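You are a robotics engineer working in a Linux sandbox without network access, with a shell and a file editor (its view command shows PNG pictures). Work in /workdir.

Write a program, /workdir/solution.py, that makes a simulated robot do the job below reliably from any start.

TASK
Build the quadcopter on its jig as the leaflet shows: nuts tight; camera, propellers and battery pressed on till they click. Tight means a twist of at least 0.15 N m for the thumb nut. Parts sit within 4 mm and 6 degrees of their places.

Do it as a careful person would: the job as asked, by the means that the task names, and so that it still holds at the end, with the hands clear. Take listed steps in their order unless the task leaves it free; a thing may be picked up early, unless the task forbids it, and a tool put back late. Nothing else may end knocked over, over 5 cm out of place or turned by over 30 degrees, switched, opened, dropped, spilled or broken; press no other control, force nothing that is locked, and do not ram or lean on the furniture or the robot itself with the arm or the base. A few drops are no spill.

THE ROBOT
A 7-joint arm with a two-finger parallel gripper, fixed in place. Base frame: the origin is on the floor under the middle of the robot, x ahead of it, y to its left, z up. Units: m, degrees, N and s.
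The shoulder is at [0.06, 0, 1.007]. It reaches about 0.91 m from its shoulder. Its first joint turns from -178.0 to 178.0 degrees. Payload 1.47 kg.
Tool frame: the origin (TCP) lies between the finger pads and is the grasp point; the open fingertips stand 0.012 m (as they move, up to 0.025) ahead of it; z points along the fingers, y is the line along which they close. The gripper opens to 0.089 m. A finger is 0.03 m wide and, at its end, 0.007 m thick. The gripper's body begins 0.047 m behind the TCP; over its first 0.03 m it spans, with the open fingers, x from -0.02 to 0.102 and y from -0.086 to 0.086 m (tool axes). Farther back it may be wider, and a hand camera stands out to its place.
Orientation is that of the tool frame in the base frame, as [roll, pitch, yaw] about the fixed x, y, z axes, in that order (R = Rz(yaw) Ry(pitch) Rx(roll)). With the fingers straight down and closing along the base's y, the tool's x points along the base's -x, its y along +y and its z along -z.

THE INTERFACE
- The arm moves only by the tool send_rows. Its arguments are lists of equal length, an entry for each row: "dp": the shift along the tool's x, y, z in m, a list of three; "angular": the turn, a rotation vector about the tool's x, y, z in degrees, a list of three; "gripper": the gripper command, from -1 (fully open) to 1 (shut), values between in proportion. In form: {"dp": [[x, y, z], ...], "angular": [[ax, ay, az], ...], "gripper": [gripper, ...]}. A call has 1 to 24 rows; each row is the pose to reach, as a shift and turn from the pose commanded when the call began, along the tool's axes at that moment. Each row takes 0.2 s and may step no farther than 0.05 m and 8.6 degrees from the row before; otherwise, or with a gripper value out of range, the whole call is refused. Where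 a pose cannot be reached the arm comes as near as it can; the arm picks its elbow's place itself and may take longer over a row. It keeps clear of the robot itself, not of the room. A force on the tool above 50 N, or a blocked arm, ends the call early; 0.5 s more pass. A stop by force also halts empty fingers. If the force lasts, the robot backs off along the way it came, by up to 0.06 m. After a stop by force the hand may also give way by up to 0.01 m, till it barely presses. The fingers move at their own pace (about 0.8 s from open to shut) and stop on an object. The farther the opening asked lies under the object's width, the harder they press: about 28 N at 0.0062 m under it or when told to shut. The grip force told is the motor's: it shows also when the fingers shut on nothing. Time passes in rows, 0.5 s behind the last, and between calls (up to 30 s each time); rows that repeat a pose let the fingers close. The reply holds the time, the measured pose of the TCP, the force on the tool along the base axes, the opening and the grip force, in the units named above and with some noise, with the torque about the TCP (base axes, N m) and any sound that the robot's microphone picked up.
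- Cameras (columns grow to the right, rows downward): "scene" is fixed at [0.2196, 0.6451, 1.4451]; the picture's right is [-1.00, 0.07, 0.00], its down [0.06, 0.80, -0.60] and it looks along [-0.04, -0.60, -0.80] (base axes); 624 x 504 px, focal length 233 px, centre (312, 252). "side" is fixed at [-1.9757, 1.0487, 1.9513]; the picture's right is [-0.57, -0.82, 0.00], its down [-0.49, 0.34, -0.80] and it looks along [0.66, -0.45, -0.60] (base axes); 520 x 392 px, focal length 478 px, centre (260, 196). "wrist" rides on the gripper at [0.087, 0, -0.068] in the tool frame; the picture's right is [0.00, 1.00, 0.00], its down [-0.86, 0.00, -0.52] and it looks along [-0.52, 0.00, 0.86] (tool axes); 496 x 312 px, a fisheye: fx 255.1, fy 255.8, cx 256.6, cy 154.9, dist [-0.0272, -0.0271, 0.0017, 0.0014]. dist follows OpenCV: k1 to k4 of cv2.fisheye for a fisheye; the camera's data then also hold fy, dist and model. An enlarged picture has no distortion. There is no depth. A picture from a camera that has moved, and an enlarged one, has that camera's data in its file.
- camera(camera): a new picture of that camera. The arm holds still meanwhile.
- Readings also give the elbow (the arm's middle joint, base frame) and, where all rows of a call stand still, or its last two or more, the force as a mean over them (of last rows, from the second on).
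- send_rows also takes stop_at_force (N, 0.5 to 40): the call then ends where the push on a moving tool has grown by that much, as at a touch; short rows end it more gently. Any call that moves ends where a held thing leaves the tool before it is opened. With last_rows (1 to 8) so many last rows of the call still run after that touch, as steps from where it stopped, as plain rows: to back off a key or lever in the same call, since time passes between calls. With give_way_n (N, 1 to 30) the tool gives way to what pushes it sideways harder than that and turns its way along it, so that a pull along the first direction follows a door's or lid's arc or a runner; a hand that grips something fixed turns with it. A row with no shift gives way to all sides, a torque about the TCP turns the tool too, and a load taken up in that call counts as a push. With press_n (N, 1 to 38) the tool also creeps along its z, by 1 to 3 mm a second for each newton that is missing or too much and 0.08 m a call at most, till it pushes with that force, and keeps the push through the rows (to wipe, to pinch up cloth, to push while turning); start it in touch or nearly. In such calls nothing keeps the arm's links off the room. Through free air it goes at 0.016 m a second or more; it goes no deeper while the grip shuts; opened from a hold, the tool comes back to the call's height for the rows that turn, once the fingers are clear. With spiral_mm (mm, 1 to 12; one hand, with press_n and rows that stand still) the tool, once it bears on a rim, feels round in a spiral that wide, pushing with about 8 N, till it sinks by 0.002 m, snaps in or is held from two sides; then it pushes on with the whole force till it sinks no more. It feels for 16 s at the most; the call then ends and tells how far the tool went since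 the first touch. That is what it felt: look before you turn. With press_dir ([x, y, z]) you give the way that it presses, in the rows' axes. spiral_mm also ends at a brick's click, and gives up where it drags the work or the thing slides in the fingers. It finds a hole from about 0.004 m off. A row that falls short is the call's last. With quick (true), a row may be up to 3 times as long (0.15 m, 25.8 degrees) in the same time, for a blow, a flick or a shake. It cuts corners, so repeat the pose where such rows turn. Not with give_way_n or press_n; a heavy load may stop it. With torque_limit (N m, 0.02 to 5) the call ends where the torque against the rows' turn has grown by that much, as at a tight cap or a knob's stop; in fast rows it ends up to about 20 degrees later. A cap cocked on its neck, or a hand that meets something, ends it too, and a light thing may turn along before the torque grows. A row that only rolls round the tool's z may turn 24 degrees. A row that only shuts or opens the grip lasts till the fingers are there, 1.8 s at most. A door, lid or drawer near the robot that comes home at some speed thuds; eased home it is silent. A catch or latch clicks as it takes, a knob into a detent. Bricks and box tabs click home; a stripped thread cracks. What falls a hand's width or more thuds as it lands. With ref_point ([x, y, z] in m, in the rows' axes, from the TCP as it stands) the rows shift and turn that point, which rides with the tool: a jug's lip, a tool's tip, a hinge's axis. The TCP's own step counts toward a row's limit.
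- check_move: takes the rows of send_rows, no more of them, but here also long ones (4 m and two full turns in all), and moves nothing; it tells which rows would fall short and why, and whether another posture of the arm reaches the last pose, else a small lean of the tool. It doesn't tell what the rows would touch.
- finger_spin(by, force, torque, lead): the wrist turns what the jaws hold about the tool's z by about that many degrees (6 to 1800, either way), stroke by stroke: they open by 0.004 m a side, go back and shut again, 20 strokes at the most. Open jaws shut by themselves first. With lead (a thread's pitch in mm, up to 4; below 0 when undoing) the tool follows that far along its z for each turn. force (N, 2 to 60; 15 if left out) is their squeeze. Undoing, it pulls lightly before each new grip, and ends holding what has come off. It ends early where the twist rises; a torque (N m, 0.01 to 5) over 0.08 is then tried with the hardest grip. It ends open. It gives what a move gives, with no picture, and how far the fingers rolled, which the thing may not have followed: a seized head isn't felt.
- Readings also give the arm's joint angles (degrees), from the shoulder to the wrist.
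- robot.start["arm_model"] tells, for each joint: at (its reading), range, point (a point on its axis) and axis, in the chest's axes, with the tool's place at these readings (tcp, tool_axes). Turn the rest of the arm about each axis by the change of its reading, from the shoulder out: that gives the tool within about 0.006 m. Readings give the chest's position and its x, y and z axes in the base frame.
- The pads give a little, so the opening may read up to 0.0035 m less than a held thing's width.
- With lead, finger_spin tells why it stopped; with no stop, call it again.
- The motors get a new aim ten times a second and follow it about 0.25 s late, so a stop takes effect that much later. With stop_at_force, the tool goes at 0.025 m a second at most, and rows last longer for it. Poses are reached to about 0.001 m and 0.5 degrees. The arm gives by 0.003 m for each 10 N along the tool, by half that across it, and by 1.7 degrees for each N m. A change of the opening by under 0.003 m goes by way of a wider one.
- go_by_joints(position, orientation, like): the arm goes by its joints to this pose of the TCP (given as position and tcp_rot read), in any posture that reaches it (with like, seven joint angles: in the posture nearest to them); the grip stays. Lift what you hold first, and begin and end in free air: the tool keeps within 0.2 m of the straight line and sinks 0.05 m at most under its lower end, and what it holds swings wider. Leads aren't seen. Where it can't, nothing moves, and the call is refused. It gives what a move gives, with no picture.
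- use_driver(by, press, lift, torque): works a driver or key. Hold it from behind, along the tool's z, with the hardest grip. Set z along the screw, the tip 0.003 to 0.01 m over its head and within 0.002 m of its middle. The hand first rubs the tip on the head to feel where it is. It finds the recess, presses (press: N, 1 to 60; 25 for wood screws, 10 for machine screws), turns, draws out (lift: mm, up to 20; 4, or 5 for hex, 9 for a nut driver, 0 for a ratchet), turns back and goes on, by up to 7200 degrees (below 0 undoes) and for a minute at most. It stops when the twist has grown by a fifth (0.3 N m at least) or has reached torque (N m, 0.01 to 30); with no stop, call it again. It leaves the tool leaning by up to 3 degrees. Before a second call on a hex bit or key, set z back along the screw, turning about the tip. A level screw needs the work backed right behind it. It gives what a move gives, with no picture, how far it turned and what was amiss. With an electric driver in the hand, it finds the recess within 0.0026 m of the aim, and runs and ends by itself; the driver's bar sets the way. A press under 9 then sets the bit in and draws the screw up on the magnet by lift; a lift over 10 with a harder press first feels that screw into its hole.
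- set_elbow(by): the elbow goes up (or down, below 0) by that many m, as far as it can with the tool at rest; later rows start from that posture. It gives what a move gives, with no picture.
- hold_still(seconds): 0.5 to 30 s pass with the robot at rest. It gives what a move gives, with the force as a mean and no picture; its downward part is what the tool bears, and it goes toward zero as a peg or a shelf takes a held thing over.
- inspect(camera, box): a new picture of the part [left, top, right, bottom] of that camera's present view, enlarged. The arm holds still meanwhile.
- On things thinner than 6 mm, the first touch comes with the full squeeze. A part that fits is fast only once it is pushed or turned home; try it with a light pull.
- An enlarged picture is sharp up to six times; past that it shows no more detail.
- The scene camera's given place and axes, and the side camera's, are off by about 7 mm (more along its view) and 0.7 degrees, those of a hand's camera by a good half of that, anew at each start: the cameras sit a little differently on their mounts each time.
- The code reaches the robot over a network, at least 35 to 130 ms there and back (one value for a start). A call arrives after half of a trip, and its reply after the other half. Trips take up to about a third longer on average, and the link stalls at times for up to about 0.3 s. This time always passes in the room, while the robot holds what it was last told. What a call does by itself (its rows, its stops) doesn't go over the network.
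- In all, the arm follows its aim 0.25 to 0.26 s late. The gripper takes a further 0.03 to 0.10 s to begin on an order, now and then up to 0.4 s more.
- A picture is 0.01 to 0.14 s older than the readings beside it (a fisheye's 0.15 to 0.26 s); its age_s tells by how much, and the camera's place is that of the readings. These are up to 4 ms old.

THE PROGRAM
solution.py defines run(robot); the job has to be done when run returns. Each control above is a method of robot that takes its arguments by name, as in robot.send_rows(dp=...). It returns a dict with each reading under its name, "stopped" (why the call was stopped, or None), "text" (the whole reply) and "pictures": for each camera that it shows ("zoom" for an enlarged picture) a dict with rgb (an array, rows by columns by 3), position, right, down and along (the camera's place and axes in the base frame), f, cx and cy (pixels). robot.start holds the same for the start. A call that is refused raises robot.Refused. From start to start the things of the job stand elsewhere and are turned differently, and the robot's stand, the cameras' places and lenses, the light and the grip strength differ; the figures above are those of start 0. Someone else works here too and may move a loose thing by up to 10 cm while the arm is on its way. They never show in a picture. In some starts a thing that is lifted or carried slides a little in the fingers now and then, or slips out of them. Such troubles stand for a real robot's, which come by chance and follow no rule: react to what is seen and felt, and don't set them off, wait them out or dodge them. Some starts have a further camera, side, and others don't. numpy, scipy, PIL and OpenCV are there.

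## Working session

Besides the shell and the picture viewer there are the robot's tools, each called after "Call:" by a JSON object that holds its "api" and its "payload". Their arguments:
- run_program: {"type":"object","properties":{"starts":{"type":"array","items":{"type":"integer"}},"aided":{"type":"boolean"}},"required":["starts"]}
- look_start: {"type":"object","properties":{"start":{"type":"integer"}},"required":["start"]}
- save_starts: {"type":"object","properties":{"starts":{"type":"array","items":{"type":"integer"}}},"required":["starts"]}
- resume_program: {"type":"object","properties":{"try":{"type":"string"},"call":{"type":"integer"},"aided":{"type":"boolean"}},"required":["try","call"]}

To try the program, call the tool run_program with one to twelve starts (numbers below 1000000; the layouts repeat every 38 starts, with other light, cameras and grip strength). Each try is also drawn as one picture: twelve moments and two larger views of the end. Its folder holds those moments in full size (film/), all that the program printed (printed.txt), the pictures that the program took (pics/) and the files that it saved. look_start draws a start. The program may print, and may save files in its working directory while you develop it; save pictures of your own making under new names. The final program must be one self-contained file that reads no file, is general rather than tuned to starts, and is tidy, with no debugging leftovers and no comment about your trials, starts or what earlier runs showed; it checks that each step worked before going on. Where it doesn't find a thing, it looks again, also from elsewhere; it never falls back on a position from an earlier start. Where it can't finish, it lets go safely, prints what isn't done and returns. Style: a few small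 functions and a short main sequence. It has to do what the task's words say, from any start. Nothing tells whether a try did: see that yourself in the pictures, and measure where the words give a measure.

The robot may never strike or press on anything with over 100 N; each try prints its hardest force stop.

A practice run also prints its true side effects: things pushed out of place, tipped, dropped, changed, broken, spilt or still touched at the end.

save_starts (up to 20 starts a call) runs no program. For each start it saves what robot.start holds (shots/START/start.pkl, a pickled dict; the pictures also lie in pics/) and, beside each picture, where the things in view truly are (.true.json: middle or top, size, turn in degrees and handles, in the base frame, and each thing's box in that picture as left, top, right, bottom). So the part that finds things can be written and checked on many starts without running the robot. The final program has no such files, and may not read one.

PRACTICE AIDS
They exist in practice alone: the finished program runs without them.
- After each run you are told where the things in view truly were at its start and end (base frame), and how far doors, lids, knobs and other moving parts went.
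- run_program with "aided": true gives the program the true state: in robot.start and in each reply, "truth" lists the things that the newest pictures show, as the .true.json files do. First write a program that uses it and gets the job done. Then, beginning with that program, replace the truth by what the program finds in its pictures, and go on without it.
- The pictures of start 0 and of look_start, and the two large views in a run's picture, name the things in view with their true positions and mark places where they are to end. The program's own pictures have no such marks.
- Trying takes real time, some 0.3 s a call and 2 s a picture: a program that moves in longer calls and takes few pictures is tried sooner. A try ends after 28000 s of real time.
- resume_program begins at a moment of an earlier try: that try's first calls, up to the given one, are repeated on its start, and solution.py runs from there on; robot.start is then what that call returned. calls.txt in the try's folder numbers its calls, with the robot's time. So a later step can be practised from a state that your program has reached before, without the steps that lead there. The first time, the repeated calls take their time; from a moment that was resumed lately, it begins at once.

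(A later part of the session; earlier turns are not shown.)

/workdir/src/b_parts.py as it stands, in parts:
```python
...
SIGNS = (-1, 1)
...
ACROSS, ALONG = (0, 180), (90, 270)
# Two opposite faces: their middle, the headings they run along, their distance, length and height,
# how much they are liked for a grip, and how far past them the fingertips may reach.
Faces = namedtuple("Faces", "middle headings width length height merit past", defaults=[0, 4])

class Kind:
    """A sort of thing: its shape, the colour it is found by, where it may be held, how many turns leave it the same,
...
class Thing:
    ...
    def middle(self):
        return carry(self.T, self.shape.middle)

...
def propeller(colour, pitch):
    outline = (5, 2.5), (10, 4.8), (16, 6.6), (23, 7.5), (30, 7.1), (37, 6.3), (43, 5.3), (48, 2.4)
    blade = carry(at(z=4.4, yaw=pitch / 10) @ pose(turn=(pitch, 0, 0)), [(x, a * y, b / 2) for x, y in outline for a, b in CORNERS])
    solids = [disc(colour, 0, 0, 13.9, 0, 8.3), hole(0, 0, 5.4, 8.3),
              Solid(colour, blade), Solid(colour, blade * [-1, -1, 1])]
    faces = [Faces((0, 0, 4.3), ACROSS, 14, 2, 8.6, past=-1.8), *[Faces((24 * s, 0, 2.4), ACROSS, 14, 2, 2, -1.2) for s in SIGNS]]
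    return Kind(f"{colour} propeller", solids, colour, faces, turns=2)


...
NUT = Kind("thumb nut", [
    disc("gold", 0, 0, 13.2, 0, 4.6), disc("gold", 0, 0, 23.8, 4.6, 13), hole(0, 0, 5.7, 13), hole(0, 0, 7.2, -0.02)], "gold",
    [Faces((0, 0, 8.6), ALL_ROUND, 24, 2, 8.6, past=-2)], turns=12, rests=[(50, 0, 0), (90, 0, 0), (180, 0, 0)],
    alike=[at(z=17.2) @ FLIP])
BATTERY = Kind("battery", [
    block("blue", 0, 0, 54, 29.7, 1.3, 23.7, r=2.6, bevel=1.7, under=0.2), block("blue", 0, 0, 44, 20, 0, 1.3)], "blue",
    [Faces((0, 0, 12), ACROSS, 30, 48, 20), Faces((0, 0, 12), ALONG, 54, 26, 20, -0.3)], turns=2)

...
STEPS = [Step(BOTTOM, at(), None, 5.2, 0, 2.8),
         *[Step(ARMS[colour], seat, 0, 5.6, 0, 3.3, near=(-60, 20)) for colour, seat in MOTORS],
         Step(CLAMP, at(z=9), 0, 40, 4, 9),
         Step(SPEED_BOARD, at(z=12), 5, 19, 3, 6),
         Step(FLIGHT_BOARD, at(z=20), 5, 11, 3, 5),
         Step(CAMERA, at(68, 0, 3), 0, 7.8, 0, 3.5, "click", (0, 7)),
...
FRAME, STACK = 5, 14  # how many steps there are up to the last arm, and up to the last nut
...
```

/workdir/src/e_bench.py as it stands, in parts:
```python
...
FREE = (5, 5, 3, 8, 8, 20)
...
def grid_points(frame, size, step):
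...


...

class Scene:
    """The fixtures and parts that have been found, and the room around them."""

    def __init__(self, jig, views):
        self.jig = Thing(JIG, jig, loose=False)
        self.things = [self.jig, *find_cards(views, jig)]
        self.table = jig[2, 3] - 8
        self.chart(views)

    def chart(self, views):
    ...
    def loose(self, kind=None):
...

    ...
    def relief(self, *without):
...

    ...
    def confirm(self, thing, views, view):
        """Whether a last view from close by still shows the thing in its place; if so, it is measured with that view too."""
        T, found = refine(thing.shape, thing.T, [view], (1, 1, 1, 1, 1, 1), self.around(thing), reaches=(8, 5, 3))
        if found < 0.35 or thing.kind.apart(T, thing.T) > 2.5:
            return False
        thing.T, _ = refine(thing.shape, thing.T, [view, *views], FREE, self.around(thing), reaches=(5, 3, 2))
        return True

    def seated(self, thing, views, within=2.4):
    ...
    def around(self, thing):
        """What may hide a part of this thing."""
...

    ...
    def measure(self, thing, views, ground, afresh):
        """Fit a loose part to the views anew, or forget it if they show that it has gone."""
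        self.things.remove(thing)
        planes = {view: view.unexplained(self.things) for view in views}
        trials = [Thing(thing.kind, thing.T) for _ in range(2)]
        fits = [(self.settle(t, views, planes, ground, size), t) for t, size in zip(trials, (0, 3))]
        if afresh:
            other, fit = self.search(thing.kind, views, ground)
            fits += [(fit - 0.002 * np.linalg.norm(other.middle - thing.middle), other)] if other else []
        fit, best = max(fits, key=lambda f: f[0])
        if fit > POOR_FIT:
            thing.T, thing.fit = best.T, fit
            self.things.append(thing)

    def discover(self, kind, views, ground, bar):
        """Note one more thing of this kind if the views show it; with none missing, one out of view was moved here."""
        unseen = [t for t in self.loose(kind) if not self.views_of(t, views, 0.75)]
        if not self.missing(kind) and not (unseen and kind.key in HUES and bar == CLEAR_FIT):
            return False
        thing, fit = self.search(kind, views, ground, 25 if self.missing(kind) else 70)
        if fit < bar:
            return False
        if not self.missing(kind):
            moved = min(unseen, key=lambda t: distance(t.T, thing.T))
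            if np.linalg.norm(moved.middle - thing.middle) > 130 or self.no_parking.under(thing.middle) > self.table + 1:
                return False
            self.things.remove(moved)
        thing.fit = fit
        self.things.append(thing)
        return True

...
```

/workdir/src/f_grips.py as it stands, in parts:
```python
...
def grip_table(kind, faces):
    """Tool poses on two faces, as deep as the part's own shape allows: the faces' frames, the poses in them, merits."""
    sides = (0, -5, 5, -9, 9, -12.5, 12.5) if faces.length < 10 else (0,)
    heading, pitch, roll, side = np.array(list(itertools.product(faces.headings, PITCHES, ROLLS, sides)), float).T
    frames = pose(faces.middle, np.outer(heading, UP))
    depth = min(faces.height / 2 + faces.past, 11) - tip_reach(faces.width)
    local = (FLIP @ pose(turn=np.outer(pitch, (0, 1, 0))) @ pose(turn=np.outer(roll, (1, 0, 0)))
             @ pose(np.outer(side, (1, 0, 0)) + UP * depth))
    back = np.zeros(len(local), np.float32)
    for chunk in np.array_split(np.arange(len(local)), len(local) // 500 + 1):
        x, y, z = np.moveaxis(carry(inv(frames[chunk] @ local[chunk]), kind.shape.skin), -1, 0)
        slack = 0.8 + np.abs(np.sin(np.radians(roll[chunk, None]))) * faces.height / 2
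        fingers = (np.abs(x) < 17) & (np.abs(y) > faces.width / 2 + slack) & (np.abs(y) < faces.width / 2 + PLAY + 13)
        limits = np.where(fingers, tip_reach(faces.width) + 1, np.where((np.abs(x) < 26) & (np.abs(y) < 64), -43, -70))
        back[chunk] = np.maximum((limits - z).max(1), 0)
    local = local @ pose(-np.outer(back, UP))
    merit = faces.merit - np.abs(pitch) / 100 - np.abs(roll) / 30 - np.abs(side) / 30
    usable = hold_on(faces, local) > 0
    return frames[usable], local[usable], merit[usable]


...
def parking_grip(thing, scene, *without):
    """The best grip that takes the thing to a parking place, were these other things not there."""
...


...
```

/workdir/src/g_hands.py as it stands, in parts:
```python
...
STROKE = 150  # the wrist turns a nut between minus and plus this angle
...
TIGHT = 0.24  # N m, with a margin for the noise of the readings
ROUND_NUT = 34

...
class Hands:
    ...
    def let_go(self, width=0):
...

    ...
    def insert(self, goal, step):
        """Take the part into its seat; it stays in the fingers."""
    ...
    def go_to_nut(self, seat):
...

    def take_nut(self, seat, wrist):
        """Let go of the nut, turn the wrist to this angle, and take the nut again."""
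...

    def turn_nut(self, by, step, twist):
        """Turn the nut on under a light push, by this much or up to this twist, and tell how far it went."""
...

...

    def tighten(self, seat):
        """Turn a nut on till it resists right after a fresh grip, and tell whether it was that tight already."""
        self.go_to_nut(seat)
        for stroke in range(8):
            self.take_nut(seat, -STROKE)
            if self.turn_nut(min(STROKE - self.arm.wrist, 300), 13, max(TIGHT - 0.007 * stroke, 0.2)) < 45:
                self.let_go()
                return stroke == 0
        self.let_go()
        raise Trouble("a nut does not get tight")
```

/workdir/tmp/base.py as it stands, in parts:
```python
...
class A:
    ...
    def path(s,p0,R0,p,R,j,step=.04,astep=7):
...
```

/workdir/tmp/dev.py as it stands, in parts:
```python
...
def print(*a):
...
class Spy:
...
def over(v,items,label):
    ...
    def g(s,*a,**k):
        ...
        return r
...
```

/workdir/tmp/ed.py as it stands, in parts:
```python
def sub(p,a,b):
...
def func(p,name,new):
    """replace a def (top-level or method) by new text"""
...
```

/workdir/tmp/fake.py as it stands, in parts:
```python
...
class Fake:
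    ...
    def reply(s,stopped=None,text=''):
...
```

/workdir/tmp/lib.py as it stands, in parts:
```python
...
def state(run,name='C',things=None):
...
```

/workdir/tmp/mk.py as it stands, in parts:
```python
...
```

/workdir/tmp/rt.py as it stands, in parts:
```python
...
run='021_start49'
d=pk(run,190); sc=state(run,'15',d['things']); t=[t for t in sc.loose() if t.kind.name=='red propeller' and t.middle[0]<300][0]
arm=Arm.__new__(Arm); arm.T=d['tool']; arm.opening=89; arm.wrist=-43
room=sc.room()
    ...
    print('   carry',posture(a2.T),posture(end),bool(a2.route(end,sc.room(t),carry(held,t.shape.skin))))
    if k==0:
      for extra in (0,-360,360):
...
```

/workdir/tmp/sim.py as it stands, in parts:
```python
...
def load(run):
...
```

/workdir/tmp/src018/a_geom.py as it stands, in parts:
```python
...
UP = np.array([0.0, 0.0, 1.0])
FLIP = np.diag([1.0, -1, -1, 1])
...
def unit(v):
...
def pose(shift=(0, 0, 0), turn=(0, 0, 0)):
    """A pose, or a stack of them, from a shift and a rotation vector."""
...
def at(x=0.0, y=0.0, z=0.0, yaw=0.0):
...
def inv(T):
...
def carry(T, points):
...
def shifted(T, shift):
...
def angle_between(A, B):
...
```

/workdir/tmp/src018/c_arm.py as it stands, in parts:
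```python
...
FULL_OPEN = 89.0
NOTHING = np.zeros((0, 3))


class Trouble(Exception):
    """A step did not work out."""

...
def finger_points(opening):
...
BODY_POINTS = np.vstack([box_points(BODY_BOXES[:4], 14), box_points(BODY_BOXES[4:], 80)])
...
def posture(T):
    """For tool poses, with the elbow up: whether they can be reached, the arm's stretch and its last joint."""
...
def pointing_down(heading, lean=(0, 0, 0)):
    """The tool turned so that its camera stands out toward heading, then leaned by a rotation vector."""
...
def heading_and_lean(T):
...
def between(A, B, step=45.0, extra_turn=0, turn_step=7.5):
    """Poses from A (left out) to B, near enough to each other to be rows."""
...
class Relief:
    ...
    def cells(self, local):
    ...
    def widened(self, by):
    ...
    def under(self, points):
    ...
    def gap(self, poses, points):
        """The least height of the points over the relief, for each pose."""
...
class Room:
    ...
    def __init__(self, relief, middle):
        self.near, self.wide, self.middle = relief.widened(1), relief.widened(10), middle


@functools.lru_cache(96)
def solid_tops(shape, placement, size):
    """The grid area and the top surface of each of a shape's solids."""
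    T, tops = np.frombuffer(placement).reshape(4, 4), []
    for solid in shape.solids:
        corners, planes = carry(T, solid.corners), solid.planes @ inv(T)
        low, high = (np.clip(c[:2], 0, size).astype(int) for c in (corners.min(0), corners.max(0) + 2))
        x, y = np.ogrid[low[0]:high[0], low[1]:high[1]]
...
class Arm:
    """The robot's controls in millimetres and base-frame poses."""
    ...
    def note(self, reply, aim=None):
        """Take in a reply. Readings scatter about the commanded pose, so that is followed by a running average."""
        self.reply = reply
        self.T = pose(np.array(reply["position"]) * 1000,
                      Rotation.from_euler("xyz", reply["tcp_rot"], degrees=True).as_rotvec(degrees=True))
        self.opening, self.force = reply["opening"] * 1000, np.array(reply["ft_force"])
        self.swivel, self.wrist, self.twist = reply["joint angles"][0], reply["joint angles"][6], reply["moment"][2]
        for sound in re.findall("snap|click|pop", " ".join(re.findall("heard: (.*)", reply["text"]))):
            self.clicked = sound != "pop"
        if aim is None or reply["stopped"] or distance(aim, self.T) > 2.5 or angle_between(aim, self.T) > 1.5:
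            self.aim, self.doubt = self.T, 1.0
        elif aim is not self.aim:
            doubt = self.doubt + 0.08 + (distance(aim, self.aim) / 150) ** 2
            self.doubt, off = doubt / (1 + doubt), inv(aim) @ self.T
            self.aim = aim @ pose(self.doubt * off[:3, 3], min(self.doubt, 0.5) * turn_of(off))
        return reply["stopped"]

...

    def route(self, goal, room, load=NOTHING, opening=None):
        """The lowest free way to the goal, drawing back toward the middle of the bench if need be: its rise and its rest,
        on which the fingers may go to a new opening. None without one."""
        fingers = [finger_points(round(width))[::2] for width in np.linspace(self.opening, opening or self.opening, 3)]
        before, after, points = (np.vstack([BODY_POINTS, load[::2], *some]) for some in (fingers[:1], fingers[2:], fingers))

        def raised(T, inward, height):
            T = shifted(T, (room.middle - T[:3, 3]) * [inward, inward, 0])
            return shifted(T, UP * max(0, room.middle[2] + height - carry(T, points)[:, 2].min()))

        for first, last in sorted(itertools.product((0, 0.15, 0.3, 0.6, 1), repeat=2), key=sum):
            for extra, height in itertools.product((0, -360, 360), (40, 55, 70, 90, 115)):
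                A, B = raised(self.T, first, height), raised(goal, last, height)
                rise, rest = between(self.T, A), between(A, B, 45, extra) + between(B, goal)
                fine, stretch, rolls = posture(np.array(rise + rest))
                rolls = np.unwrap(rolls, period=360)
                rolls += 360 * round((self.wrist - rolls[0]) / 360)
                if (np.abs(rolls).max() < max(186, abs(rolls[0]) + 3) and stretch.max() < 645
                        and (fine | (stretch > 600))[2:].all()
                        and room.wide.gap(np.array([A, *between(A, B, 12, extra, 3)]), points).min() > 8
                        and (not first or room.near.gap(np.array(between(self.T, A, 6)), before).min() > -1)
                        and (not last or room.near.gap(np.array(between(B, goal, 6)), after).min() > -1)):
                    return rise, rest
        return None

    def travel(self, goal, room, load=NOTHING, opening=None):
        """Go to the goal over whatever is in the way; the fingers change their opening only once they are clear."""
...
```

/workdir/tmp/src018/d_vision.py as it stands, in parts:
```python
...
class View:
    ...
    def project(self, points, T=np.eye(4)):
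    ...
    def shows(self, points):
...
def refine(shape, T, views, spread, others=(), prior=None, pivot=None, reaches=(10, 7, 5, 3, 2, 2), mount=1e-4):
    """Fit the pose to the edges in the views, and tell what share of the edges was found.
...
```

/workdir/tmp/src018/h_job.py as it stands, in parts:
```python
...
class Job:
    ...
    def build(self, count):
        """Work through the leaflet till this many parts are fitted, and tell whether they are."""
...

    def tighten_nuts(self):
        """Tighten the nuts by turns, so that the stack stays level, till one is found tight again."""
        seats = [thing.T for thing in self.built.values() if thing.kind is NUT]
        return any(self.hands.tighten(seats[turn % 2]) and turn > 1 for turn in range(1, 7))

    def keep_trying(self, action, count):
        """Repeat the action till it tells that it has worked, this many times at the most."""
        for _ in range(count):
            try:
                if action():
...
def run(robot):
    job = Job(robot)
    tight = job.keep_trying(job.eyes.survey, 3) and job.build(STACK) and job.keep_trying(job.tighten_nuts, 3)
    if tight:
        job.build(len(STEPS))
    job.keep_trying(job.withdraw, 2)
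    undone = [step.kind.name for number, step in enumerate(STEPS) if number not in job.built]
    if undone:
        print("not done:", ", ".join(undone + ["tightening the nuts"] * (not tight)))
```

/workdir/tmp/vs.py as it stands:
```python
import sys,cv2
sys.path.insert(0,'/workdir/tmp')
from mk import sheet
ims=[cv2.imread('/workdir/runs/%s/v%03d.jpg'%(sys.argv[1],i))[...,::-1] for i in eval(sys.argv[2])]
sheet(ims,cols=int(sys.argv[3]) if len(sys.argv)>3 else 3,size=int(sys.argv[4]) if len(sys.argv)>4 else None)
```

```bash
cd /workdir; sed -i 's/ and t.middle\[0\]<300\]\[0\]/ and t.middle[1]>650][0]/; s/if k==0:/if k==0 and 0:/' tmp/rt.py; cat >> tmp/rt.py <<'E'
import inspect
def why(self,goal,room,load=NOTHING,opening=None):
    fingers = [finger_points(round(width))[::2] for width in np.linspace(self.opening, opening or self.opening, 3)]
    before, after, points = (np.vstack([BODY_POINTS, load[::2], *some]) for some in (fingers[:1], fingers[2:], fingers))
    def raised(T, inward, height):
        T = shifted(T, (room.middle - T[:3, 3]) * [inward, inward, 0])
        return shifted(T, UP * max(0, room.middle[2] + height - carry(T, points)[:, 2].min()))
    C=collections.Counter()
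    for first, last in sorted(itertools.product((0, 0.15, 0.3, 0.6, 1), repeat=2), key=sum):
        for extra, height in itertools.product((0, -360, 360), (40, 55, 70, 90, 115)):
            A, B = raised(self.T, first, height), raised(goal, last, height)
            rise, rest = between(self.T, A), between(A, B, 45, extra) + between(B, goal)
            fine, stretch, rolls = posture(np.array(rise + rest))
            rolls = np.unwrap(rolls, period=360); rolls += 360 * round((self.wrist - rolls[0]) / 360)
            C[(extra,)+tuple(int(x) for x in (np.abs(rolls).max() < max(186, abs(rolls[0]) + 3), stretch.max() < 645,(fine | (stretch > 600))[2:].all(),room.wide.gap(np.array([A, *between(A, B, 12, extra, 3)]), points).min() > 8,(not first or room.near.gap(np.array(between(self.T, A, 6)), before).min() > -1),(not last or room.near.gap(np.array(between(B, goal, 6)), after).min() > -1)))]+=1
    return C
for k in range(12):
    t.tries=k%3; g=parking_grip(t,sc); goal=t.T@g.G@at(z=-32)
    if not arm.route(goal,room,opening=22): print('GO',posture(goal),why(arm,goal,room,opening=22).most_common(9))
    a2=Arm.__new__(Arm); a2.T=shifted(t.T@g.G,12*UP); a2.opening=13; a2.wrist=posture(a2.T)[2]
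    held=inv(g.G); end=shifted(g.goal,14*UP)@inv(held)
    if not a2.route(end,sc.room(t),carry(held,t.shape.skin)): print('CARRY',posture(a2.T),posture(end),why(a2,end,sc.room(t),carry(held,t.shape.skin)).most_common(9))
E
python tmp/rt.py 2>&1 | sed 's/np.float64//g; s/np.True_/T/g' | sed -E 's/(\.[0-9])[0-9]+/\1/g'
```

```text
posture now (T, (566.8), (-100.2))
w14 m-1.5 drop0.0 pitch-45 roll0 tip[ 8.9  0.  13.1] (np.False_, (620.9), (68.6)) ((48.0), array([ 34.1, -29.3,   0. ])) False
   carry (T, (630.4), (43.3)) (T, (412.4), (-134.6)) False
w14 m-1.5 drop0.0 pitch-45 roll0 tip[ 8.9  0.  13.1] (np.False_, (620.9), (68.6)) ((48.0), array([ 34.1, -29.3,   0. ])) False
   carry (T, (630.4), (43.3)) (T, (586.2), (146.7)) True
w14 m-1.3 drop0.0 pitch-45 roll0 tip[ 8.9  0.  13.1] (np.False_, (620.9), (68.6)) ((48.0), array([ 34.1, -29.3,   0. ])) False
   carry (T, (630.4), (43.3)) (T, (411.2), (-134.9)) False
w14 m-1.4 drop0.0 pitch-45 roll0 tip[ 8.9  0.  13.1] (np.False_, (620.9), (68.6)) ((48.0), array([ 34.1, -29.3,   0. ])) False
   carry (T, (630.4), (43.3)) (T, (466.7), (130.0)) True
w14 m-1.1 drop0.0 pitch-45 roll0 tip[ 8.9  0.  13.1] (np.False_, (620.9), (68.6)) ((48.0), array([ 34.1, -29.3,   0. ])) False
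   carry (T, (630.4), (43.3)) (T, (599.6), (146.9)) True
w14 m-0.9 drop0.0 pitch-45 roll0 tip[ 8.9  0.  13.1] (np.False_, (620.9), (68.6)) ((48.0), array([ 34.1, -29.3,   0. ])) False
   carry (T, (630.4), (43.3)) (T, (464.5), (130.8)) True
GO (np.False_, (620.9), (68.6)) [((360, 0, 1, 0, 1, 1, 1), 67), ((0, 0, 1, 0, 1, 1, 1), 56), ((-360, 1, 1, 0, 1, 1, 1), 36), ((360, 0, 1, 0, 0, 1, 1), 36), ((-360, 0, 1, 0, 1, 1, 1), 33), ((0, 1, 1, 0, 1, 1, 1), 27), ((0, 0, 1, 0, 0, 1, 1), 23), ((-360, 1, 1, 0, 0, 1, 1), 21), ((-360, 0, 1, 0, 0, 1, 1), 13)]
GO (np.False_, (620.9), (68.6)) [((360, 0, 1, 0, 1, 1, 1), 67), ((0, 0, 1, 0, 1, 1, 1), 56), ((-360, 1, 1, 0, 1, 1, 1), 36), ((360, 0, 1, 0, 0, 1, 1), 36), ((-360, 0, 1, 0, 1, 1, 1), 33), ((0, 1, 1, 0, 1, 1, 1), 27), ((0, 0, 1, 0, 0, 1, 1), 23), ((-360, 1, 1, 0, 0, 1, 1), 21), ((-360, 0, 1, 0, 0, 1, 1), 13)]
GO (np.False_, (620.9), (68.6)) [((360, 0, 1, 0, 1, 1, 1), 67), ((0, 0, 1, 0, 1, 1, 1), 56), ((-360, 1, 1, 0, 1, 1, 1), 36), ((360, 0, 1, 0, 0, 1, 1), 36), ((-360, 0, 1, 0, 1, 1, 1), 33), ((0, 1, 1, 0, 1, 1, 1), 27), ((0, 0, 1, 0, 0, 1, 1), 23), ((-360, 1, 1, 0, 0, 1, 1), 21), ((-360, 0, 1, 0, 0, 1, 1), 13)]
GO (np.False_, (620.9), (68.6)) [((360, 0, 1, 0, 1, 1, 1), 67), ((0, 0, 1, 0, 1, 1, 1), 56), ((-360, 1, 1, 0, 1, 1, 1), 36), ((360, 0, 1, 0, 0, 1, 1), 36), ((-360, 0, 1, 0, 1, 1, 1), 33), ((0, 1, 1, 0, 1, 1, 1), 27), ((0, 0, 1, 0, 0, 1, 1), 23), ((-360, 1, 1, 0, 0, 1, 1), 21), ((-360, 0, 1, 0, 0, 1, 1), 13)]
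GO (np.False_, (620.9), (68.6)) [((360, 0, 1, 0, 1, 1, 1), 67), ((0, 0, 1, 0, 1, 1, 1), 56), ((-360, 1, 1, 0, 1, 1, 1), 36), ((360, 0, 1, 0, 0, 1, 1), 36), ((-360, 0, 1, 0, 1, 1, 1), 33), ((0, 1, 1, 0, 1, 1, 1), 27), ((0, 0, 1, 0, 0, 1, 1), 23), ((-360, 1, 1, 0, 0, 1, 1), 21), ((-360, 0, 1, 0, 0, 1, 1), 13)]
CARRY (T, (630.4), (43.3)) (T, (412.4), (-134.6)) [((-360, 0, 1, 0, 1, 1, 1), 73), ((0, 0, 1, 0, 1, 1, 1), 53), ((360, 0, 1, 0, 1, 1, 1), 51), ((0, 1, 1, 0, 1, 1, 1), 36), ((360, 1, 1, 0, 1, 1, 1), 26), ((-360, 0, 1, 0, 0, 1, 1), 23), ((0, 0, 1, 0, 0, 0, 1), 12), ((-360, 0, 1, 0, 0, 0, 1), 12), ((-360, 0, 1, 0, 0, 1, 0), 12)]
GO (np.False_, (620.9), (68.6)) [((360, 0, 1, 0, 1, 1, 1), 67), ((0, 0, 1, 0, 1, 1, 1), 56), ((-360, 1, 1, 0, 1, 1, 1), 36), ((360, 0, 1, 0, 0, 1, 1), 36), ((-360, 0, 1, 0, 1, 1, 1), 33), ((0, 1, 1, 0, 1, 1, 1), 27), ((0, 0, 1, 0, 0, 1, 1), 23), ((-360, 1, 1, 0, 0, 1, 1), 21), ((-360, 0, 1, 0, 0, 1, 1), 13)]
GO (np.False_, (620.9), (68.6)) [((360, 0, 1, 0, 1, 1, 1), 67), ((0, 0, 1, 0, 1, 1, 1), 56), ((-360, 1, 1, 0, 1, 1, 1), 36), ((360, 0, 1, 0, 0, 1, 1), 36), ((-360, 0, 1, 0, 1, 1, 1), 33), ((0, 1, 1, 0, 1, 1, 1), 27), ((0, 0, 1, 0, 0, 1, 1), 23), ((-360, 1, 1, 0, 0, 1, 1), 21), ((-360, 0, 1, 0, 0, 1, 1), 13)]
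CARRY (T, (630.4), (43.3)) (T, (411.2), (-134.9)) [((-360, 0, 1, 0, 1, 1, 1), 73), ((360, 0, 1, 0, 1, 1, 1), 52), ((0, 0, 1, 0, 1, 1, 1), 52), ((0, 1, 1, 0, 1, 1, 1), 36), ((360, 1, 1, 0, 1, 1, 1), 26), ((-360, 0, 1, 0, 0, 1, 1), 23), ((0, 0, 1, 0, 0, 0, 1), 12), ((-360, 0, 1, 0, 0, 0, 1), 12), ((-360, 0, 1, 0, 0, 1, 0), 12)]
GO (np.False_, (620.9), (68.6)) [((360, 0, 1, 0, 1, 1, 1), 67), ((0, 0, 1, 0, 1, 1, 1), 56), ((-360, 1, 1, 0, 1, 1, 1), 36), ((360, 0, 1, 0, 0, 1, 1), 36), ((-360, 0, 1, 0, 1, 1, 1), 33), ((0, 1, 1, 0, 1, 1, 1), 27), ((0, 0, 1, 0, 0, 1, 1), 23), ((-360, 1, 1, 0, 0, 1, 1), 21), ((-360, 0, 1, 0, 0, 1, 1), 13)]
GO (np.False_, (620.9), (68.6)) [((360, 0, 1, 0, 1, 1, 1), 67), ((0, 0, 1, 0, 1, 1, 1), 56), ((-360, 1, 1, 0, 1, 1, 1), 36), ((360, 0, 1, 0, 0, 1, 1), 36), ((-360, 0, 1, 0, 1, 1, 1), 33), ((0, 1, 1, 0, 1, 1, 1), 27), ((0, 0, 1, 0, 0, 1, 1), 23), ((-360, 1, 1, 0, 0, 1, 1), 21), ((-360, 0, 1, 0, 0, 1, 1), 13)]
GO (np.False_, (620.9), (68.6)) [((360, 0, 1, 0, 1, 1, 1), 67), ((0, 0, 1, 0, 1, 1, 1), 56), ((-360, 1, 1, 0, 1, 1, 1), 36), ((360, 0, 1, 0, 0, 1, 1), 36), ((-360, 0, 1, 0, 1, 1, 1), 33), ((0, 1, 1, 0, 1, 1, 1), 27), ((0, 0, 1, 0, 0, 1, 1), 23), ((-360, 1, 1, 0, 0, 1, 1), 21), ((-360, 0, 1, 0, 0, 1, 1), 13)]
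GO (np.False_, (620.9), (68.6)) [((360, 0, 1, 0, 1, 1, 1), 67), ((0, 0, 1, 0, 1, 1, 1), 56), ((-360, 1, 1, 0, 1, 1, 1), 36), ((360, 0, 1, 0, 0, 1, 1), 36), ((-360, 0, 1, 0, 1, 1, 1), 33), ((0, 1, 1, 0, 1, 1, 1), 27), ((0, 0, 1, 0, 0, 1, 1), 23), ((-360, 1, 1, 0, 0, 1, 1), 21), ((-360, 0, 1, 0, 0, 1, 1), 13)]
GO (np.False_, (620.9), (68.6)) [((360, 0, 1, 0, 1, 1, 1), 67), ((0, 0, 1, 0, 1, 1, 1), 56), ((-360, 1, 1, 0, 1, 1, 1), 36), ((360, 0, 1, 0, 0, 1, 1), 36), ((-360, 0, 1, 0, 1, 1, 1), 33), ((0, 1, 1, 0, 1, 1, 1), 27), ((0, 0, 1, 0, 0, 1, 1), 23), ((-360, 1, 1, 0, 0, 1, 1), 21), ((-360, 0, 1, 0, 0, 1, 1), 13)]
```

```bash
cd /workdir; tmp/lg 021_start57 150 | awk '$1>=415 && $1<=470' | grep -v left | head -24; echo; tmp/lg 021_start51 150 | awk '$1>=490 && $1<=560' | grep -v left | head -24; echo; awk '$1>=440 && $1<=472' runs/021_start49/out.txt | cut -c1-170
```

```text
 415  737.9 lowered True 1.0
 415  737.9 inserted [-0.   -0.2   0.99] [-0.1 -0.3  0. ]
 419  742.4 BUILT camera [ 0. -0.  0.] [0. 0. 0.] 
 419  742.4 ==== STEP 9 sleeve real 987 cpu 56 mem 536
 424  750.2 find sleeve fit1.05 at[107. 431.   4.] t1 TRUE d[-0.1  0.1 -0.1] t0 y-44 [109, 110]
 424  750.2 !! the fingers cannot get at the sleeve
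 428  760.7 find sleeve fit1.06 at[ 160. -120.    4.] t0 TRUE d[-0.6  0.3  0.4] t0 y40 [111, 112]
 428  760.7 pick sleeve w12 m1.34 drop0.0 pitch0 roll0 tip[0. 0. 1.] to [-44.   0.  22.]
 431  770.4 confirm True 113 [ 0.02 -0.28 -0.05] [-0.6  0.   2.2]
 439  785.5 held 114 0.21  | 0.57 d[-0.1 -0.1 -0.1] r[-0.3 -1.  -0.1] | 0.60 d[-0.5 -0.2  0.3] r[-0.5 -0.8 -0.8] TRUE d[0.1 0.2 0.4] t1 y32
 446  804.8 lowered True 0.2
 446  804.8 inserted [-0.04 -0.22  0.17] [-0.1  0.4 -0.1]
 454  815.6 check sleeve True 0.69 0.71 [-0.58  0.    0.51] [ 0.  -0.  -0.1] 116 TRUE d[0.3 0.5 0.5] t0 y32
 454  815.6 BUILT sleeve [-0.58  0.   -0.  ] [ 0.  -0.  -0.1] TRUE d[0.3 0.5 0.5] t0 y32
 454  815.6 ==== STEP 10 sleeve real 1105 cpu 61 mem 536
 460  825.6 find sleeve fit1.06 at[107. 431.   4.] t0 TRUE d[-0.3 -0.   0.1] t0 y-18 [117, 118]
 460  825.6 pick sleeve w12 m0.03 drop0.0 pitch36 roll0 tip[4.4 0.  9.6] to [ 56. 328.  -3.]
 464  835.6 confirm True 119 [-0.02  0.1  -0.05] [0.2 0.  1.4]

 499  891.3 find camera fit0.53 at[-241.   96.    4.] t72  [150, 151]
 499  891.3 !! the fingers cannot get at the camera
 503  900.3 find camera fit0.52 at[-241.   95.    3.] t73  [152, 153]
 503  900.3 !! the fingers cannot get at the camera
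 511  919.4 UNFOLD [-141.1, -40.5, 141.9, 88.8, 79.9, 53.3, -96.6] [9.2, -1.3, 16.8, 101.4, 0.3, 79.9, -0.3]
 515  925.1    - lost camera fit0.56 at[-245.   39.    5.] t15 
 519  935.9    + found camera fit0.95 at[-106.   74.    5.] t39 
 523  943.8 find camera fit0.96 at[-105.   75.    2.] t40  [160, 161]
 523  943.8 pick camera w19 m0.39 drop0.0 pitch20 roll0 tip[-1.6  0.  14.5] to [68. -0. 12.]
 526  954.8 confirm True 162 [-0.11  0.06  0.09] [-0.2  0.1 -0.5]
 534  970.3 held 163 0.15  | 0.35 d[-0.1  0.  -0.1] r[-0.1 -0.1  0.1] | 0.38 d[-0.1 -0.4 -0.1] r[-1.7  0.2 -0.9] 
 539  978.3 lowered True 1.0
 539  978.3 inserted [0.47 0.04 1.04] [-0.2 -0.1  0. ]
 542  981.8 BUILT camera [0. 0. 0.] [0. 0. 0.] 
 542  981.8 ==== STEP 9 sleeve real 1237 cpu 87 mem 519
 547  989.4 find sleeve fit1.06 at[ -5. -80.  12.] t0 TRUE d[-0.2 -0.5 -0.3] t0 y-11 [164, 165]
 547  989.4 pick sleeve w12 m1.34 drop0.0 pitch0 roll0 tip[0. 0. 1.] to [-44.  -0.  22.]
 549  994.0 confirm True 166 [-0.13  0.04 -0.06] [ 0.   0.3 -3.4]
 557 1007.8 held 167 0.11  | 0.41 d[0.  0.1 0. ] r[-0.1 -0.8 -0. ] | 0.46 d[-0.3  0.1  0.4] r[-0.  -0.6 -0.7] TRUE d[ 0.2 -0.2 -0.2] t0 y-8

 440  781.7 check speed controller True 0.91 0.92 [ 0.31 -0.61 -0.1 ] [ 0.   0.  -0.5] 124 TRUE d[-0.5 -0.1 -0.1] t0 y-0
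 440  781.7 BUILT speed controller [ 0.31 -0.61 -0.  ] [ 0.   0.  -0.5] TRUE d[-0.5 -0.1 -0.1] t0 y-0
 440  781.7 ==== STEP 7 flight controller real 939 cpu 74 mem 487
 441  785.8   . send_rows 15 {} z845.6 j24,5,-44 F [0.2, 0.4, -0.4] M [0.03, 0.01, -0.04] o88.9 g0  
 443  789.4   . send_rows 13 {} z861.9 j28,9,-66 F [0.6, -0.2, -0.2] M [-0.01, 0.02, 0.03] o88.9 g0  
 444  789.4 find flight controller fit1.02 at[ 90. 234.   9.] t0 TRUE d[-0.2  0.1 -1.3] t0 y0 [125, 126]
 444  789.4 pick flight controller w41 m1.20 drop0.0 pitch0 roll0 tip[0.  0.  0.7] to [ 0.  0. 30.]
 445  793.2   . send_rows 11 {} z808.2 j28,22,-40 F [0.3, 0.1, -0.4] M [0.0, 0.02, 0.05] o48.7 g0  
 446  793.2 confirm True 127 [ 0.02  0.04 -0.11] [-0.1 -0.2 -0. ]
 447  794.6   . send_rows 3 {'stop_at_force': 5} z799.8 j28,23,-40 F [0.6, 0.2, 0.1] M [0.02, 0.0, -0.02] o48.7 g0  
 448  795.8   . send_rows 3 {'stop_at_force': 5} z791.9 j27,24,-41 F [0.4, -0.6, 0.0] M [-0.01, 0.0, -0.01] o48.7 g0  
 449  797.8   . send_rows 10 {'stop_at_force': 3} z785.3 j27,25,-41 F [-0.4, 0.1, 1.0] M [-0.01, -0.01, 0.04] o48.7 g0 STOP row 7: touch 
 449  797.8    left 8.4
 450  798.6   . send_rows 1 {} z814.0 j27,21,-40 F [-0.1, 0.5, -0.9] M [-0.05, -0.02, -0.02] o48.7 g0  
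 450  798.6 !! the fingers met something at the flight controller
 451  800.9   . send_rows 8 {} z846.6 j25,5,-43 F [0.4, -0.2, -0.3] M [0.01, -0.02, -0.02] o89.0 g0  
 453  804.3   . send_rows 13 {} z862.8 j29,9,-66 F [1.1, 0.4, -0.9] M [0.01, 0.01, -0.01] o89.0 g0  
 454  804.3 find flight controller fit1.02 at[ 91. 234.   9.] t0 TRUE d[-0.1  0.2 -0.9] t0 y0 [128, 129]
 454  804.3 pick flight controller w41 m1.31 drop0.0 pitch0 roll0 tip[0.  0.  0.8] to [ 0.  0. 30.]
 455  808.4   . send_rows 11 {} z809.9 j27,22,-39 F [-0.7, 0.0, -0.3] M [0.0, -0.01, 0.02] o48.9 g0  
 456  808.4 confirm True 130 [-0.   -0.01 -0.16] [-0.2 -0.2 -0. ]
 457  809.8   . send_rows 3 {'stop_at_force': 5} z801.2 j26,23,-40 F [0.6, -0.6, -0.3] M [-0.01, 0.0, 0.04] o48.9 g0  
 458  811.1   . send_rows 3 {'stop_at_force': 5} z791.1 j26,24,-40 F [0.1, 0.2, 0.6] M [0.04, -0.02, 0.03] o48.9 g0  
 459  812.9   . send_rows 10 {'stop_at_force': 3} z785.1 j26,25,-40 F [0.0, -0.6, 0.9] M [-0.01, 0.02, -0.03] o48.9 g0 STOP row 6: touch 
 459  812.9    left 8.6
 460  813.7   . send_rows 1 {} z814.8 j26,21,-39 F [-0.8, 0.6, -0.1] M [0.01, 0.0, 0.0] o48.9 g0  
 460  813.7 !! the fingers met something at the flight controller
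 461  816.4   . send_rows 8 {} z847.0 j24,5,-42 F [-0.3, 0.2, -0.7] M [-0.02, -0.02, 0.01] o88.6 g0  
 463  819.8   . send_rows 13 {} z863.4 j27,9,-66 F [0.0, 0.7, -0.7] M [-0.04, 0.02, 0.03] o88.6 g0  
 464  819.8 find flight controller fit1.02 at[ 90. 234.   9.] t0 TRUE d[-0.2 -0.  -1. ] t0 y-0 [131, 132]
 465  824.0   . send_rows 12 {} z846.8 j11,14,-72 F [0.3, 0.2, 0.4] M [0.0, 0.01, 0.01] o88.6 g0  
 467  827.4   . send_rows 13 {} z863.9 j19,13,-89 F [-0.2, -0.5, 0.5] M [-0.03, 0.0, -0.03] o88.6 g0  
 468  827.4 find battery fit1.01 at[ 92. 300.  10.] t1  [133, 134]
 468  827.4 pick battery w30 m1.23 drop0.0 pitch0 roll0 tip[0. 0. 1.] to [104. 304.  -1.]
 469  833.5   . send_rows 21 {} z804.2 j30,31,10 F [0.3, -0.1, -0.7] M [-0.02, 0.03, -0.01] o37.9 g0  
 470  833.5 confirm True 135 [-0.15  0.43  0.21] [ 0.8  0.3 -0.3]
 471  835.0   . send_rows 3 {'stop_at_force': 5} z794.9 j29,32,9 F [-0.2, 0.4, 0.0] M [0.03, 0.04, -0.01] o37.9 g0  
 472  836.2   . send_rows 3 {'stop_at_force': 5} z786.3 j29,33,9 F [-0.6, 0.5, 0.1] M [-0.02, 0.03, 0.0] o37.9 g0  
```

```bash
cd /workdir; python tmp/vs.py 021_start49 "[125,126,127]" 3 400; cp tmp/a.png tmp/b.png; python tmp/vs.py 021_start51 "[150,151,160]" 3 400; python - <<'E'
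import cv2,numpy as np
cv2.imwrite('/workdir/tmp/a.png',np.vstack([cv2.imread('/workdir/tmp/b.png'),cv2.imread('/workdir/tmp/a.png')]))
E
tmp/lg 021_start51 150 | grep -E "camera" | head -12; tmp/lg 021_start49 150 | awk '$1>=472 && $1<=512' | grep -v left;  awk '$1>=503 && $1<=512' runs/021_start51/out.txt | cut -c1-170
```

```text
  65   99.5    + found camera fit0.83 at[-256.  -33.    6.] t8 
 487  868.0 ==== STEP 8 camera real 1081 cpu 64 mem 519
 499  891.3 find camera fit0.53 at[-241.   96.    4.] t72  [150, 151]
 499  891.3 !! the fingers cannot get at the camera
 503  900.3 find camera fit0.52 at[-241.   95.    3.] t73  [152, 153]
 503  900.3 !! the fingers cannot get at the camera
 515  925.1    - lost camera fit0.56 at[-245.   39.    5.] t15 
 519  935.9    + found camera fit0.95 at[-106.   74.    5.] t39 
 523  943.8 find camera fit0.96 at[-105.   75.    2.] t40  [160, 161]
 523  943.8 pick camera w19 m0.39 drop0.0 pitch20 roll0 tip[-1.6  0.  14.5] to [68. -0. 12.]
 542  981.8 BUILT camera [0. 0. 0.] [0. 0. 0.] 
 477  845.7 held 136 0.25  | 0.66 d[-0.2  0.  -0.1] r[-0.2  1.7  0. ] | 0.70 d[-1.   0.   0.7] r[-0.3  0.6 -0.1] 
 481  852.1 parked battery fit1.01 at[104. 304.  10.] t0 
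 487  860.6 find flight controller fit0.96 at[ 90. 234.   8.] t1 TRUE d[ 0.  -0.1 -0. ] t0 y-0 [137, 138]
 487  860.6 pick flight controller w41 m1.81 drop1.0 pitch0 roll0 tip[ 0.  0. -1.] to [ 0.  0. 30.]
 490  867.6 confirm True 139 [ 0.42  0.15 -0.23] [ 0.2 -0.7  0. ]
 497  879.1 held 140 0.18  | 0.77 d[-0.1  0.1 -0.1] r[ 0.6 -0.4  0.2] | 0.77 d[ 0.3  0.1 -0.5] r[ 0.9 -0.2  0.2] TRUE d[0.1 0.1 0.2] t1 y0
 504  891.1 rub (1.6,) [-0.9 -0.3 -1.2]
 505  894.5 lowered True 1.2
 505  894.5 inserted [-0.12 -0.38  1.16] [ 0.1 -0.3 -0.2]
 512  903.5 check flight controller True 0.85 0.84 [-0.49 -0.56  0.33] [ 0.  -0.  -0.3] 142 TRUE d[-0.4 -0.1  0. ] t0 y1
 512  903.5 BUILT flight controller [-0.49 -0.56 -0.  ] [ 0.  -0.  -0.3] TRUE d[-0.4 -0.1  0. ] t0 y1
 512  903.5 ==== STEP 8 camera real 1103 cpu 82 mem 487
 503  900.3 find camera fit0.52 at[-241.   95.    3.] t73  [152, 153]
 503  900.3 !! the fingers cannot get at the camera
 504  906.4   . send_rows 10 {} z832.0 j-131,-40,-66 F [-0.2, 0.9, -0.3] M [0.01, -0.01, 0.0] o88.2 g0  
 506  908.9   . send_rows 8 {} z800.2 j-145,-50,-108 F [-0.4, -0.6, 0.5] M [-0.03, 0.0, 0.01] o88.2 g0  
 508  911.9   . send_rows 3 {} z909.6 j-141,-40,-97 F [-0.4, 0.7, -0.9] M [0.01, -0.05, -0.02] o88.2 g0  
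 509  914.1   . send_rows 7 {} z1070.8 j-130,27,-58 F [-0.6, -0.2, -0.7] M [0.02, 0.01, 0.01] o88.2 g0  
 510  918.2   . go_by_joi 0  z1070.3 j9,-1,-0 F [0.0, -0.8, -0.4] M [0.02, 0.02, 0.0] o88.2 g0  
 511  919.4   . send_rows 3 {} z1070.3 j9,-1,-0 F [1.4, 0.2, 0.0] M [0.0, 0.04, 0.01] o88.2 g0  
 511  919.4 UNFOLD [-141.1, -40.5, 141.9, 88.8, 79.9, 53.3, -96.6] [9.2, -1.3, 16.8, 101.4, 0.3, 79.9, -0.3]
 512  922.4   . send_rows 12 {} z833.6 j1,43,-67 F [-0.8, 0.1, -0.4] M [0.02, 0.01, -0.03] o88.2 g0  
```

View /workdir/tmp/a.png

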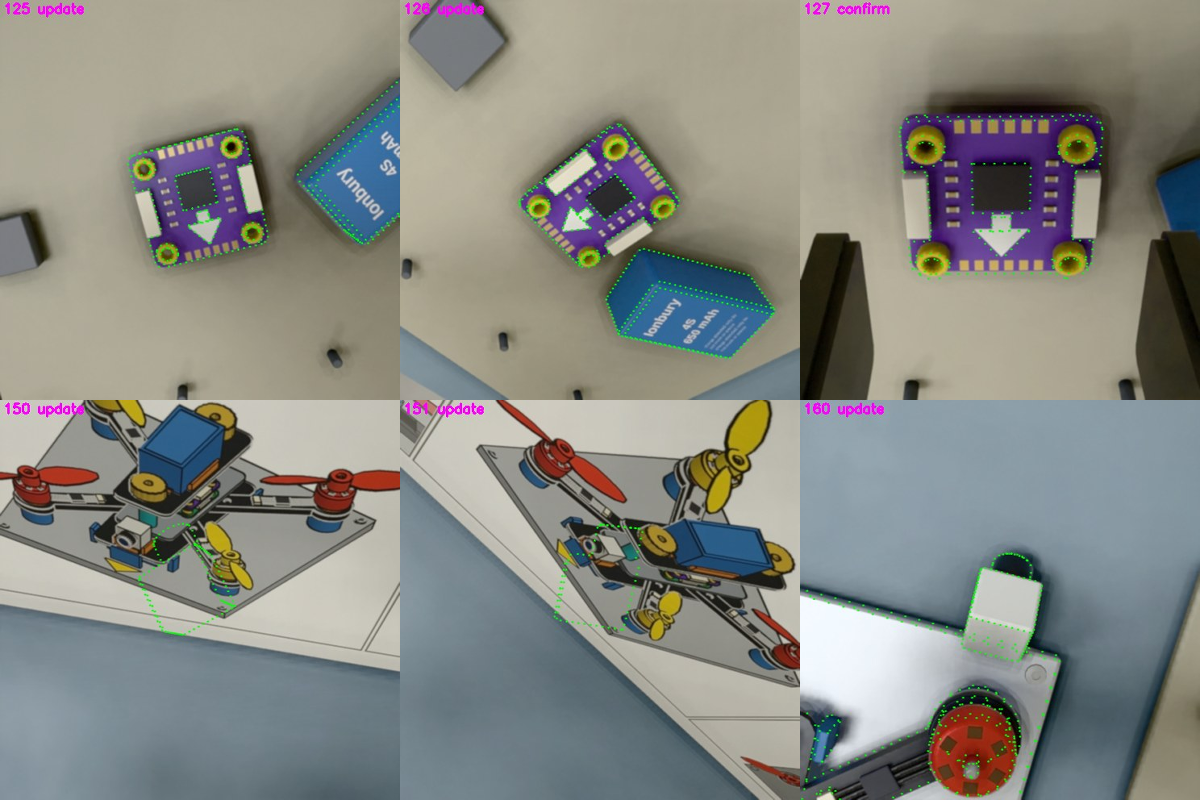

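```bash
cd /workdir; cp -r src tmp/src021; cat > tmp/e22.py <<'E'
import sys; sys.path.insert(0,'/workdir/tmp')
from ed import *
# ---- route
func('c_arm','route','''
    def route(self, goal, room, load=NOTHING, opening=None):
        """A low, free way to the goal, drawing back toward the middle of the bench if need be: its rise and its rest,
        on which the fingers may go to a new opening. None without one."""
        fingers = [finger_points(round(width))[::2] for width in np.linspace(self.opening, opening or self.opening, 3)]
        before, after, points = (np.vstack([BODY_POINTS, load[::2], *some]) for some in (fingers[:1], fingers[2:], fingers))

        def drawn_back(T, inward, straighten):
            heading, lean = heading_and_lean(T)
            T = shifted(pointing_down(heading, lean * (1 - straighten)), T[:3, 3] + (room.middle - T[:3, 3]) * [inward, inward, 0])
            return shifted(T, UP * max(0, room.middle[2] + (40 if len(load) else 58) - carry(T, points)[:, 2].min()))

        for (first, last), extra in itertools.product(DRAW_BACKS, (0, -360, 360)):
            way = room.way_over(drawn_back(self.T, *first), drawn_back(goal, *last), extra, points)
            if way:
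                rise, rest = between(self.T, way[0]), [T for pair in zip(way, [*way[1:], goal]) for T in between(*pair, 48, 0, 8)]
                fine, stretch, rolls = posture(np.array(rise + rest))
                rolls = np.unwrap(rolls, period=360)
                rolls += 360 * round((self.wrist - rolls[0]) / 360)
                if (np.abs(rolls).max() < max(186, abs(rolls[0]) + 3) and stretch.max() < 645
                        and (fine | (stretch > 600))[2:].all()
                        and (not first[0] or room.near.gap(np.array(between(self.T, way[0], 6, 0, 2)), before).min() > -1)
                        and (not last[0] or room.near.gap(np.array(between(way[-1], goal, 6, 0, 2)), after).min() > -1)):
                    return rise, rest
        return None
''')
sub('c_arm','''        self.near, self.wide, self.middle = relief.widened(1), relief.widened(10), middle
''','''        self.near, self.wide, self.middle = relief.widened(1), relief.widened(10), middle

    def way_over(self, A, B, extra_turn, points):
        """Poses from A to B, lifted on ramps wherever the points would come too low; None if something tall is in the way."""
        poses = np.array([A, *between(A, B, 14, extra_turn, 2.5)])
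        needs, every = np.maximum(9 - self.wide.gap(poses, points), 0), np.arange(len(poses))
        some = np.union1d(every[::3], every[-1:])
        lifts = (needs - 7 * np.maximum(np.abs(some[:, None] - every) - 4, 0)).max(1)
        return list(shifted(poses[some], np.outer(lifts, UP))) if needs.max() < 80 else None
''')
sub('c_arm','''NOTHING = np.zeros((0, 3))
''','''NOTHING = np.zeros((0, 3))
# For both ends of a way: by what share the hand draws back toward the middle of the bench, and straightens up.
DRAW_BACKS = sorted(itertools.product([(0, 0), (0.15, 0), (0.15, 0.4), (0.3, 0), (0.3, 0.7), (0.6, 0), (0.6, 1), (1, 1)], repeat=2),
                    key=np.sum)
''')
sub('c_arm','''        self.swivel, self.wrist, self.twist = reply''','''        self.squeeze = reply["grip_force"]
        self.swivel, self.wrist, self.twist = reply''')
# ---- tightening
func('g_hands','tighten','''
    def tighten(self, seat):
        """Turn a nut on till it resists right after a fresh grip, and tell whether it was that tight already."""
        arm = self.arm
        self.go_to_nut(seat)
        for stroke in range(10):
            self.take_nut(seat, -STROKE)
            twist = max(min(TIGHT, arm.squeeze * SLIP_LEVER) - 0.005 * stroke, 0.18)
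            if self.turn_nut(min(STROKE - arm.wrist, 300), 13, twist) < 55:
                self.let_go()
                return stroke == 0
        self.let_go()
        raise Trouble("a nut does not get tight")
''')
sub('g_hands','ROUND_NUT = 34','SLIP_LEVER = 0.0097  # m: the pads slip round a nut at a twist of a little over their squeeze times this\nROUND_NUT = 34')
func('h_job','tighten_nuts','''
    def tighten_nuts(self):
        """Tighten the nuts by turns, so that the stack stays level, till one is found still tight or each has had two goes."""
        seats = [thing.T for thing in self.built.values() if thing.kind is NUT]
        for turn in range(1, 5):
            if self.hands.tighten(seats[turn % 2]) and turn > 2:
                break
        return True
''')
sub('h_job','''    tight = job.keep_trying(job.eyes.survey, 3) and job.build(STACK) and job.keep_trying(job.tighten_nuts, 3)
    if tight:
        job.build(len(STEPS))
''','''    stacked = job.keep_trying(job.eyes.survey, 3) and job.build(STACK)
    tight = stacked and job.keep_trying(job.tighten_nuts, 3)
    if stacked:
        job.build(len(STEPS))
''')
sub('h_job','''    if undone:
        print("not done:", ", ".join(undone + ["tightening the nuts"] * (not tight)))''','''    if undone or not tight:
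        print("not done:", ", ".join(undone + ["tightening the nuts"] * (not tight)))''')
# ---- parts lying otherwise
sub('b_parts','''# how much they are liked for a grip, and how far past them the fingertips may reach.
Faces = namedtuple("Faces", "middle headings width length height merit past", defaults=[0, 4])''','''# how much they are liked for a grip, how far past them the fingertips may reach, and how they are tipped over.
Faces = namedtuple("Faces", "middle headings width length height merit past tip", defaults=[0, 4, 0])''')
sub('f_grips','frames = pose(faces.middle, np.outer(heading, UP))','frames = pose(faces.middle, np.outer(heading, UP)) @ pose(turn=(faces.tip, 0, 0))')
sub('b_parts','''    faces = [Faces((0, 0, 4.3), ACROSS, 14, 2, 8.6, past=-1.8), *[Faces((24 * s, 0, 2.4), ACROSS, 14, 2, 2, -1.2) for s in SIGNS]]
    return Kind(f"{colour} propeller", solids, colour, faces, turns=2)''','''    faces = [Faces((0, 0, 4.3), ACROSS, 14, 2, 8.6, past=-1.8), *[Faces((24 * s, 0, 2.4), ACROSS, 14, 2, 2, -1.2) for s in SIGNS],
             *[Faces((0, 0, 4.2), ACROSS, 8.3, 12, 12, -0.5, -3, 90 * s) for s in SIGNS]]
    return Kind(f"{colour} propeller", solids, colour, faces, turns=2, rests=[(90, 0, 0), (-90, 0, 0)], rights=45)''')
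sub('b_parts','''Faces((0, 0, 12), ALONG, 54, 26, 20, -0.3)], turns=2)''','''Faces((0, 0, 12), ALONG, 54, 26, 20, -0.3)], turns=2,
    rests=[(90, 0, 0), (-90, 0, 0), (0, 90, 0), (0, -90, 0), (180, 0, 0)])''')
sub('e_bench','''class Scene:
''','''def print_shown(T, views):
    """Above zero if the views show print on top of a battery in this pose, and below zero if they show that face blank."""
    spots, size = grid_points(T @ at(-20, -11, 24), (40, 22), 0.5)
    total = 0
    for view in views:
        facing = unit(view.eye - spots.mean(0)) @ T[:3, 2]
        if facing > 0.2 and view.shows(spots).mean() > 0.95:
            rgb = view.rgb[view.cells(view.project(spots))].reshape(*size, 3).astype(np.float32)
            detail = cv2.GaussianBlur(rgb[..., 0], (0, 0), 1) - cv2.GaussianBlur(rgb[..., 0], (0, 0), 5)
            total += facing * min(np.percentile(np.abs(detail), 70) / (rgb.mean() + 10) - 0.04, 0.04)
    return total


def right_way_up(kind, T, views, before):
    """A battery has the same shape upside down: its print tells which way up it is, or else how it lay before."""
    if kind is not BATTERY:
        return T
    return max(T, T @ at(z=24) @ FLIP, key=lambda P: print_shown(P, views) + 0.002 * P[:3, 2] @ before[:3, 2])


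class Scene:
''')
sub('e_bench','''        thing.T, _ = refine(thing.shape, thing.T, [view, *views], FREE, self.around(thing), reaches=(5, 3, 2))
        return True''','''        T, _ = refine(thing.shape, thing.T, [view, *views], FREE, self.around(thing), reaches=(5, 3, 2))
        thing.T = right_way_up(thing.kind, T, [view, *views], T)
        return angle_between(thing.T, T) < 90''')
sub('e_bench','thing.T, thing.fit = best.T, fit','thing.T, thing.fit = right_way_up(thing.kind, best.T, views, thing.T), fit')
sub('e_bench','''        thing.fit = fit
        self.things.append(thing)''','''        thing.T, thing.fit = right_way_up(kind, thing.T, views, self.jig.T), fit
        self.things.append(thing)''')
E
python tmp/e22.py; python - <<'E'
import sys; sys.path.insert(0,'/workdir/tmp')
from lib import *
sc=state('021_start51','08')
for t in sc.loose(): print(t.kind.name,carry(inv(sc.jig.T),t.middle).round(),(sc.backdrop.under(t.skin)>sc.table+35).mean().round(2),(sc.clear.under(t.skin)>sc.table+35).mean().round(2))
import glob
for r in sorted(glob.glob('/workdir/runs/02*')):
    sc=state(r)
    for t in sc.loose():
        s=(sc.backdrop.under(t.skin)>sc.table+35).mean()
        if s>0: print(r[-11:],t.kind.name,carry(inv(sc.jig.T),t.middle).round(),s.round(2))
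E
```

```text
top plate [-55. 334.  12.] 0.0 0.0
sleeve [209. 146.   4.] 0.0 0.0
thumb nut [ 24. 423.  -2.] 0.0 0.0
camera [-256.  -33.    6.] 0.0 0.0
red propeller [-167. -242.   -3.] 0.0 0.0
yellow propeller [ 192. -331.   -4.] 0.0 0.0
yellow propeller [161. -85.  -4.] 0.0 0.0
red propeller [-152. -143.   -4.] 0.0 0.0
battery [145.   1.   4.] 0.0 0.0
sleeve [ -4. -79.  13.] 0.0 0.0
thumb nut [123. 169.   4.] 0.0 0.0
021_start47 clamp plate [107. 422.   9.] 0.03
```

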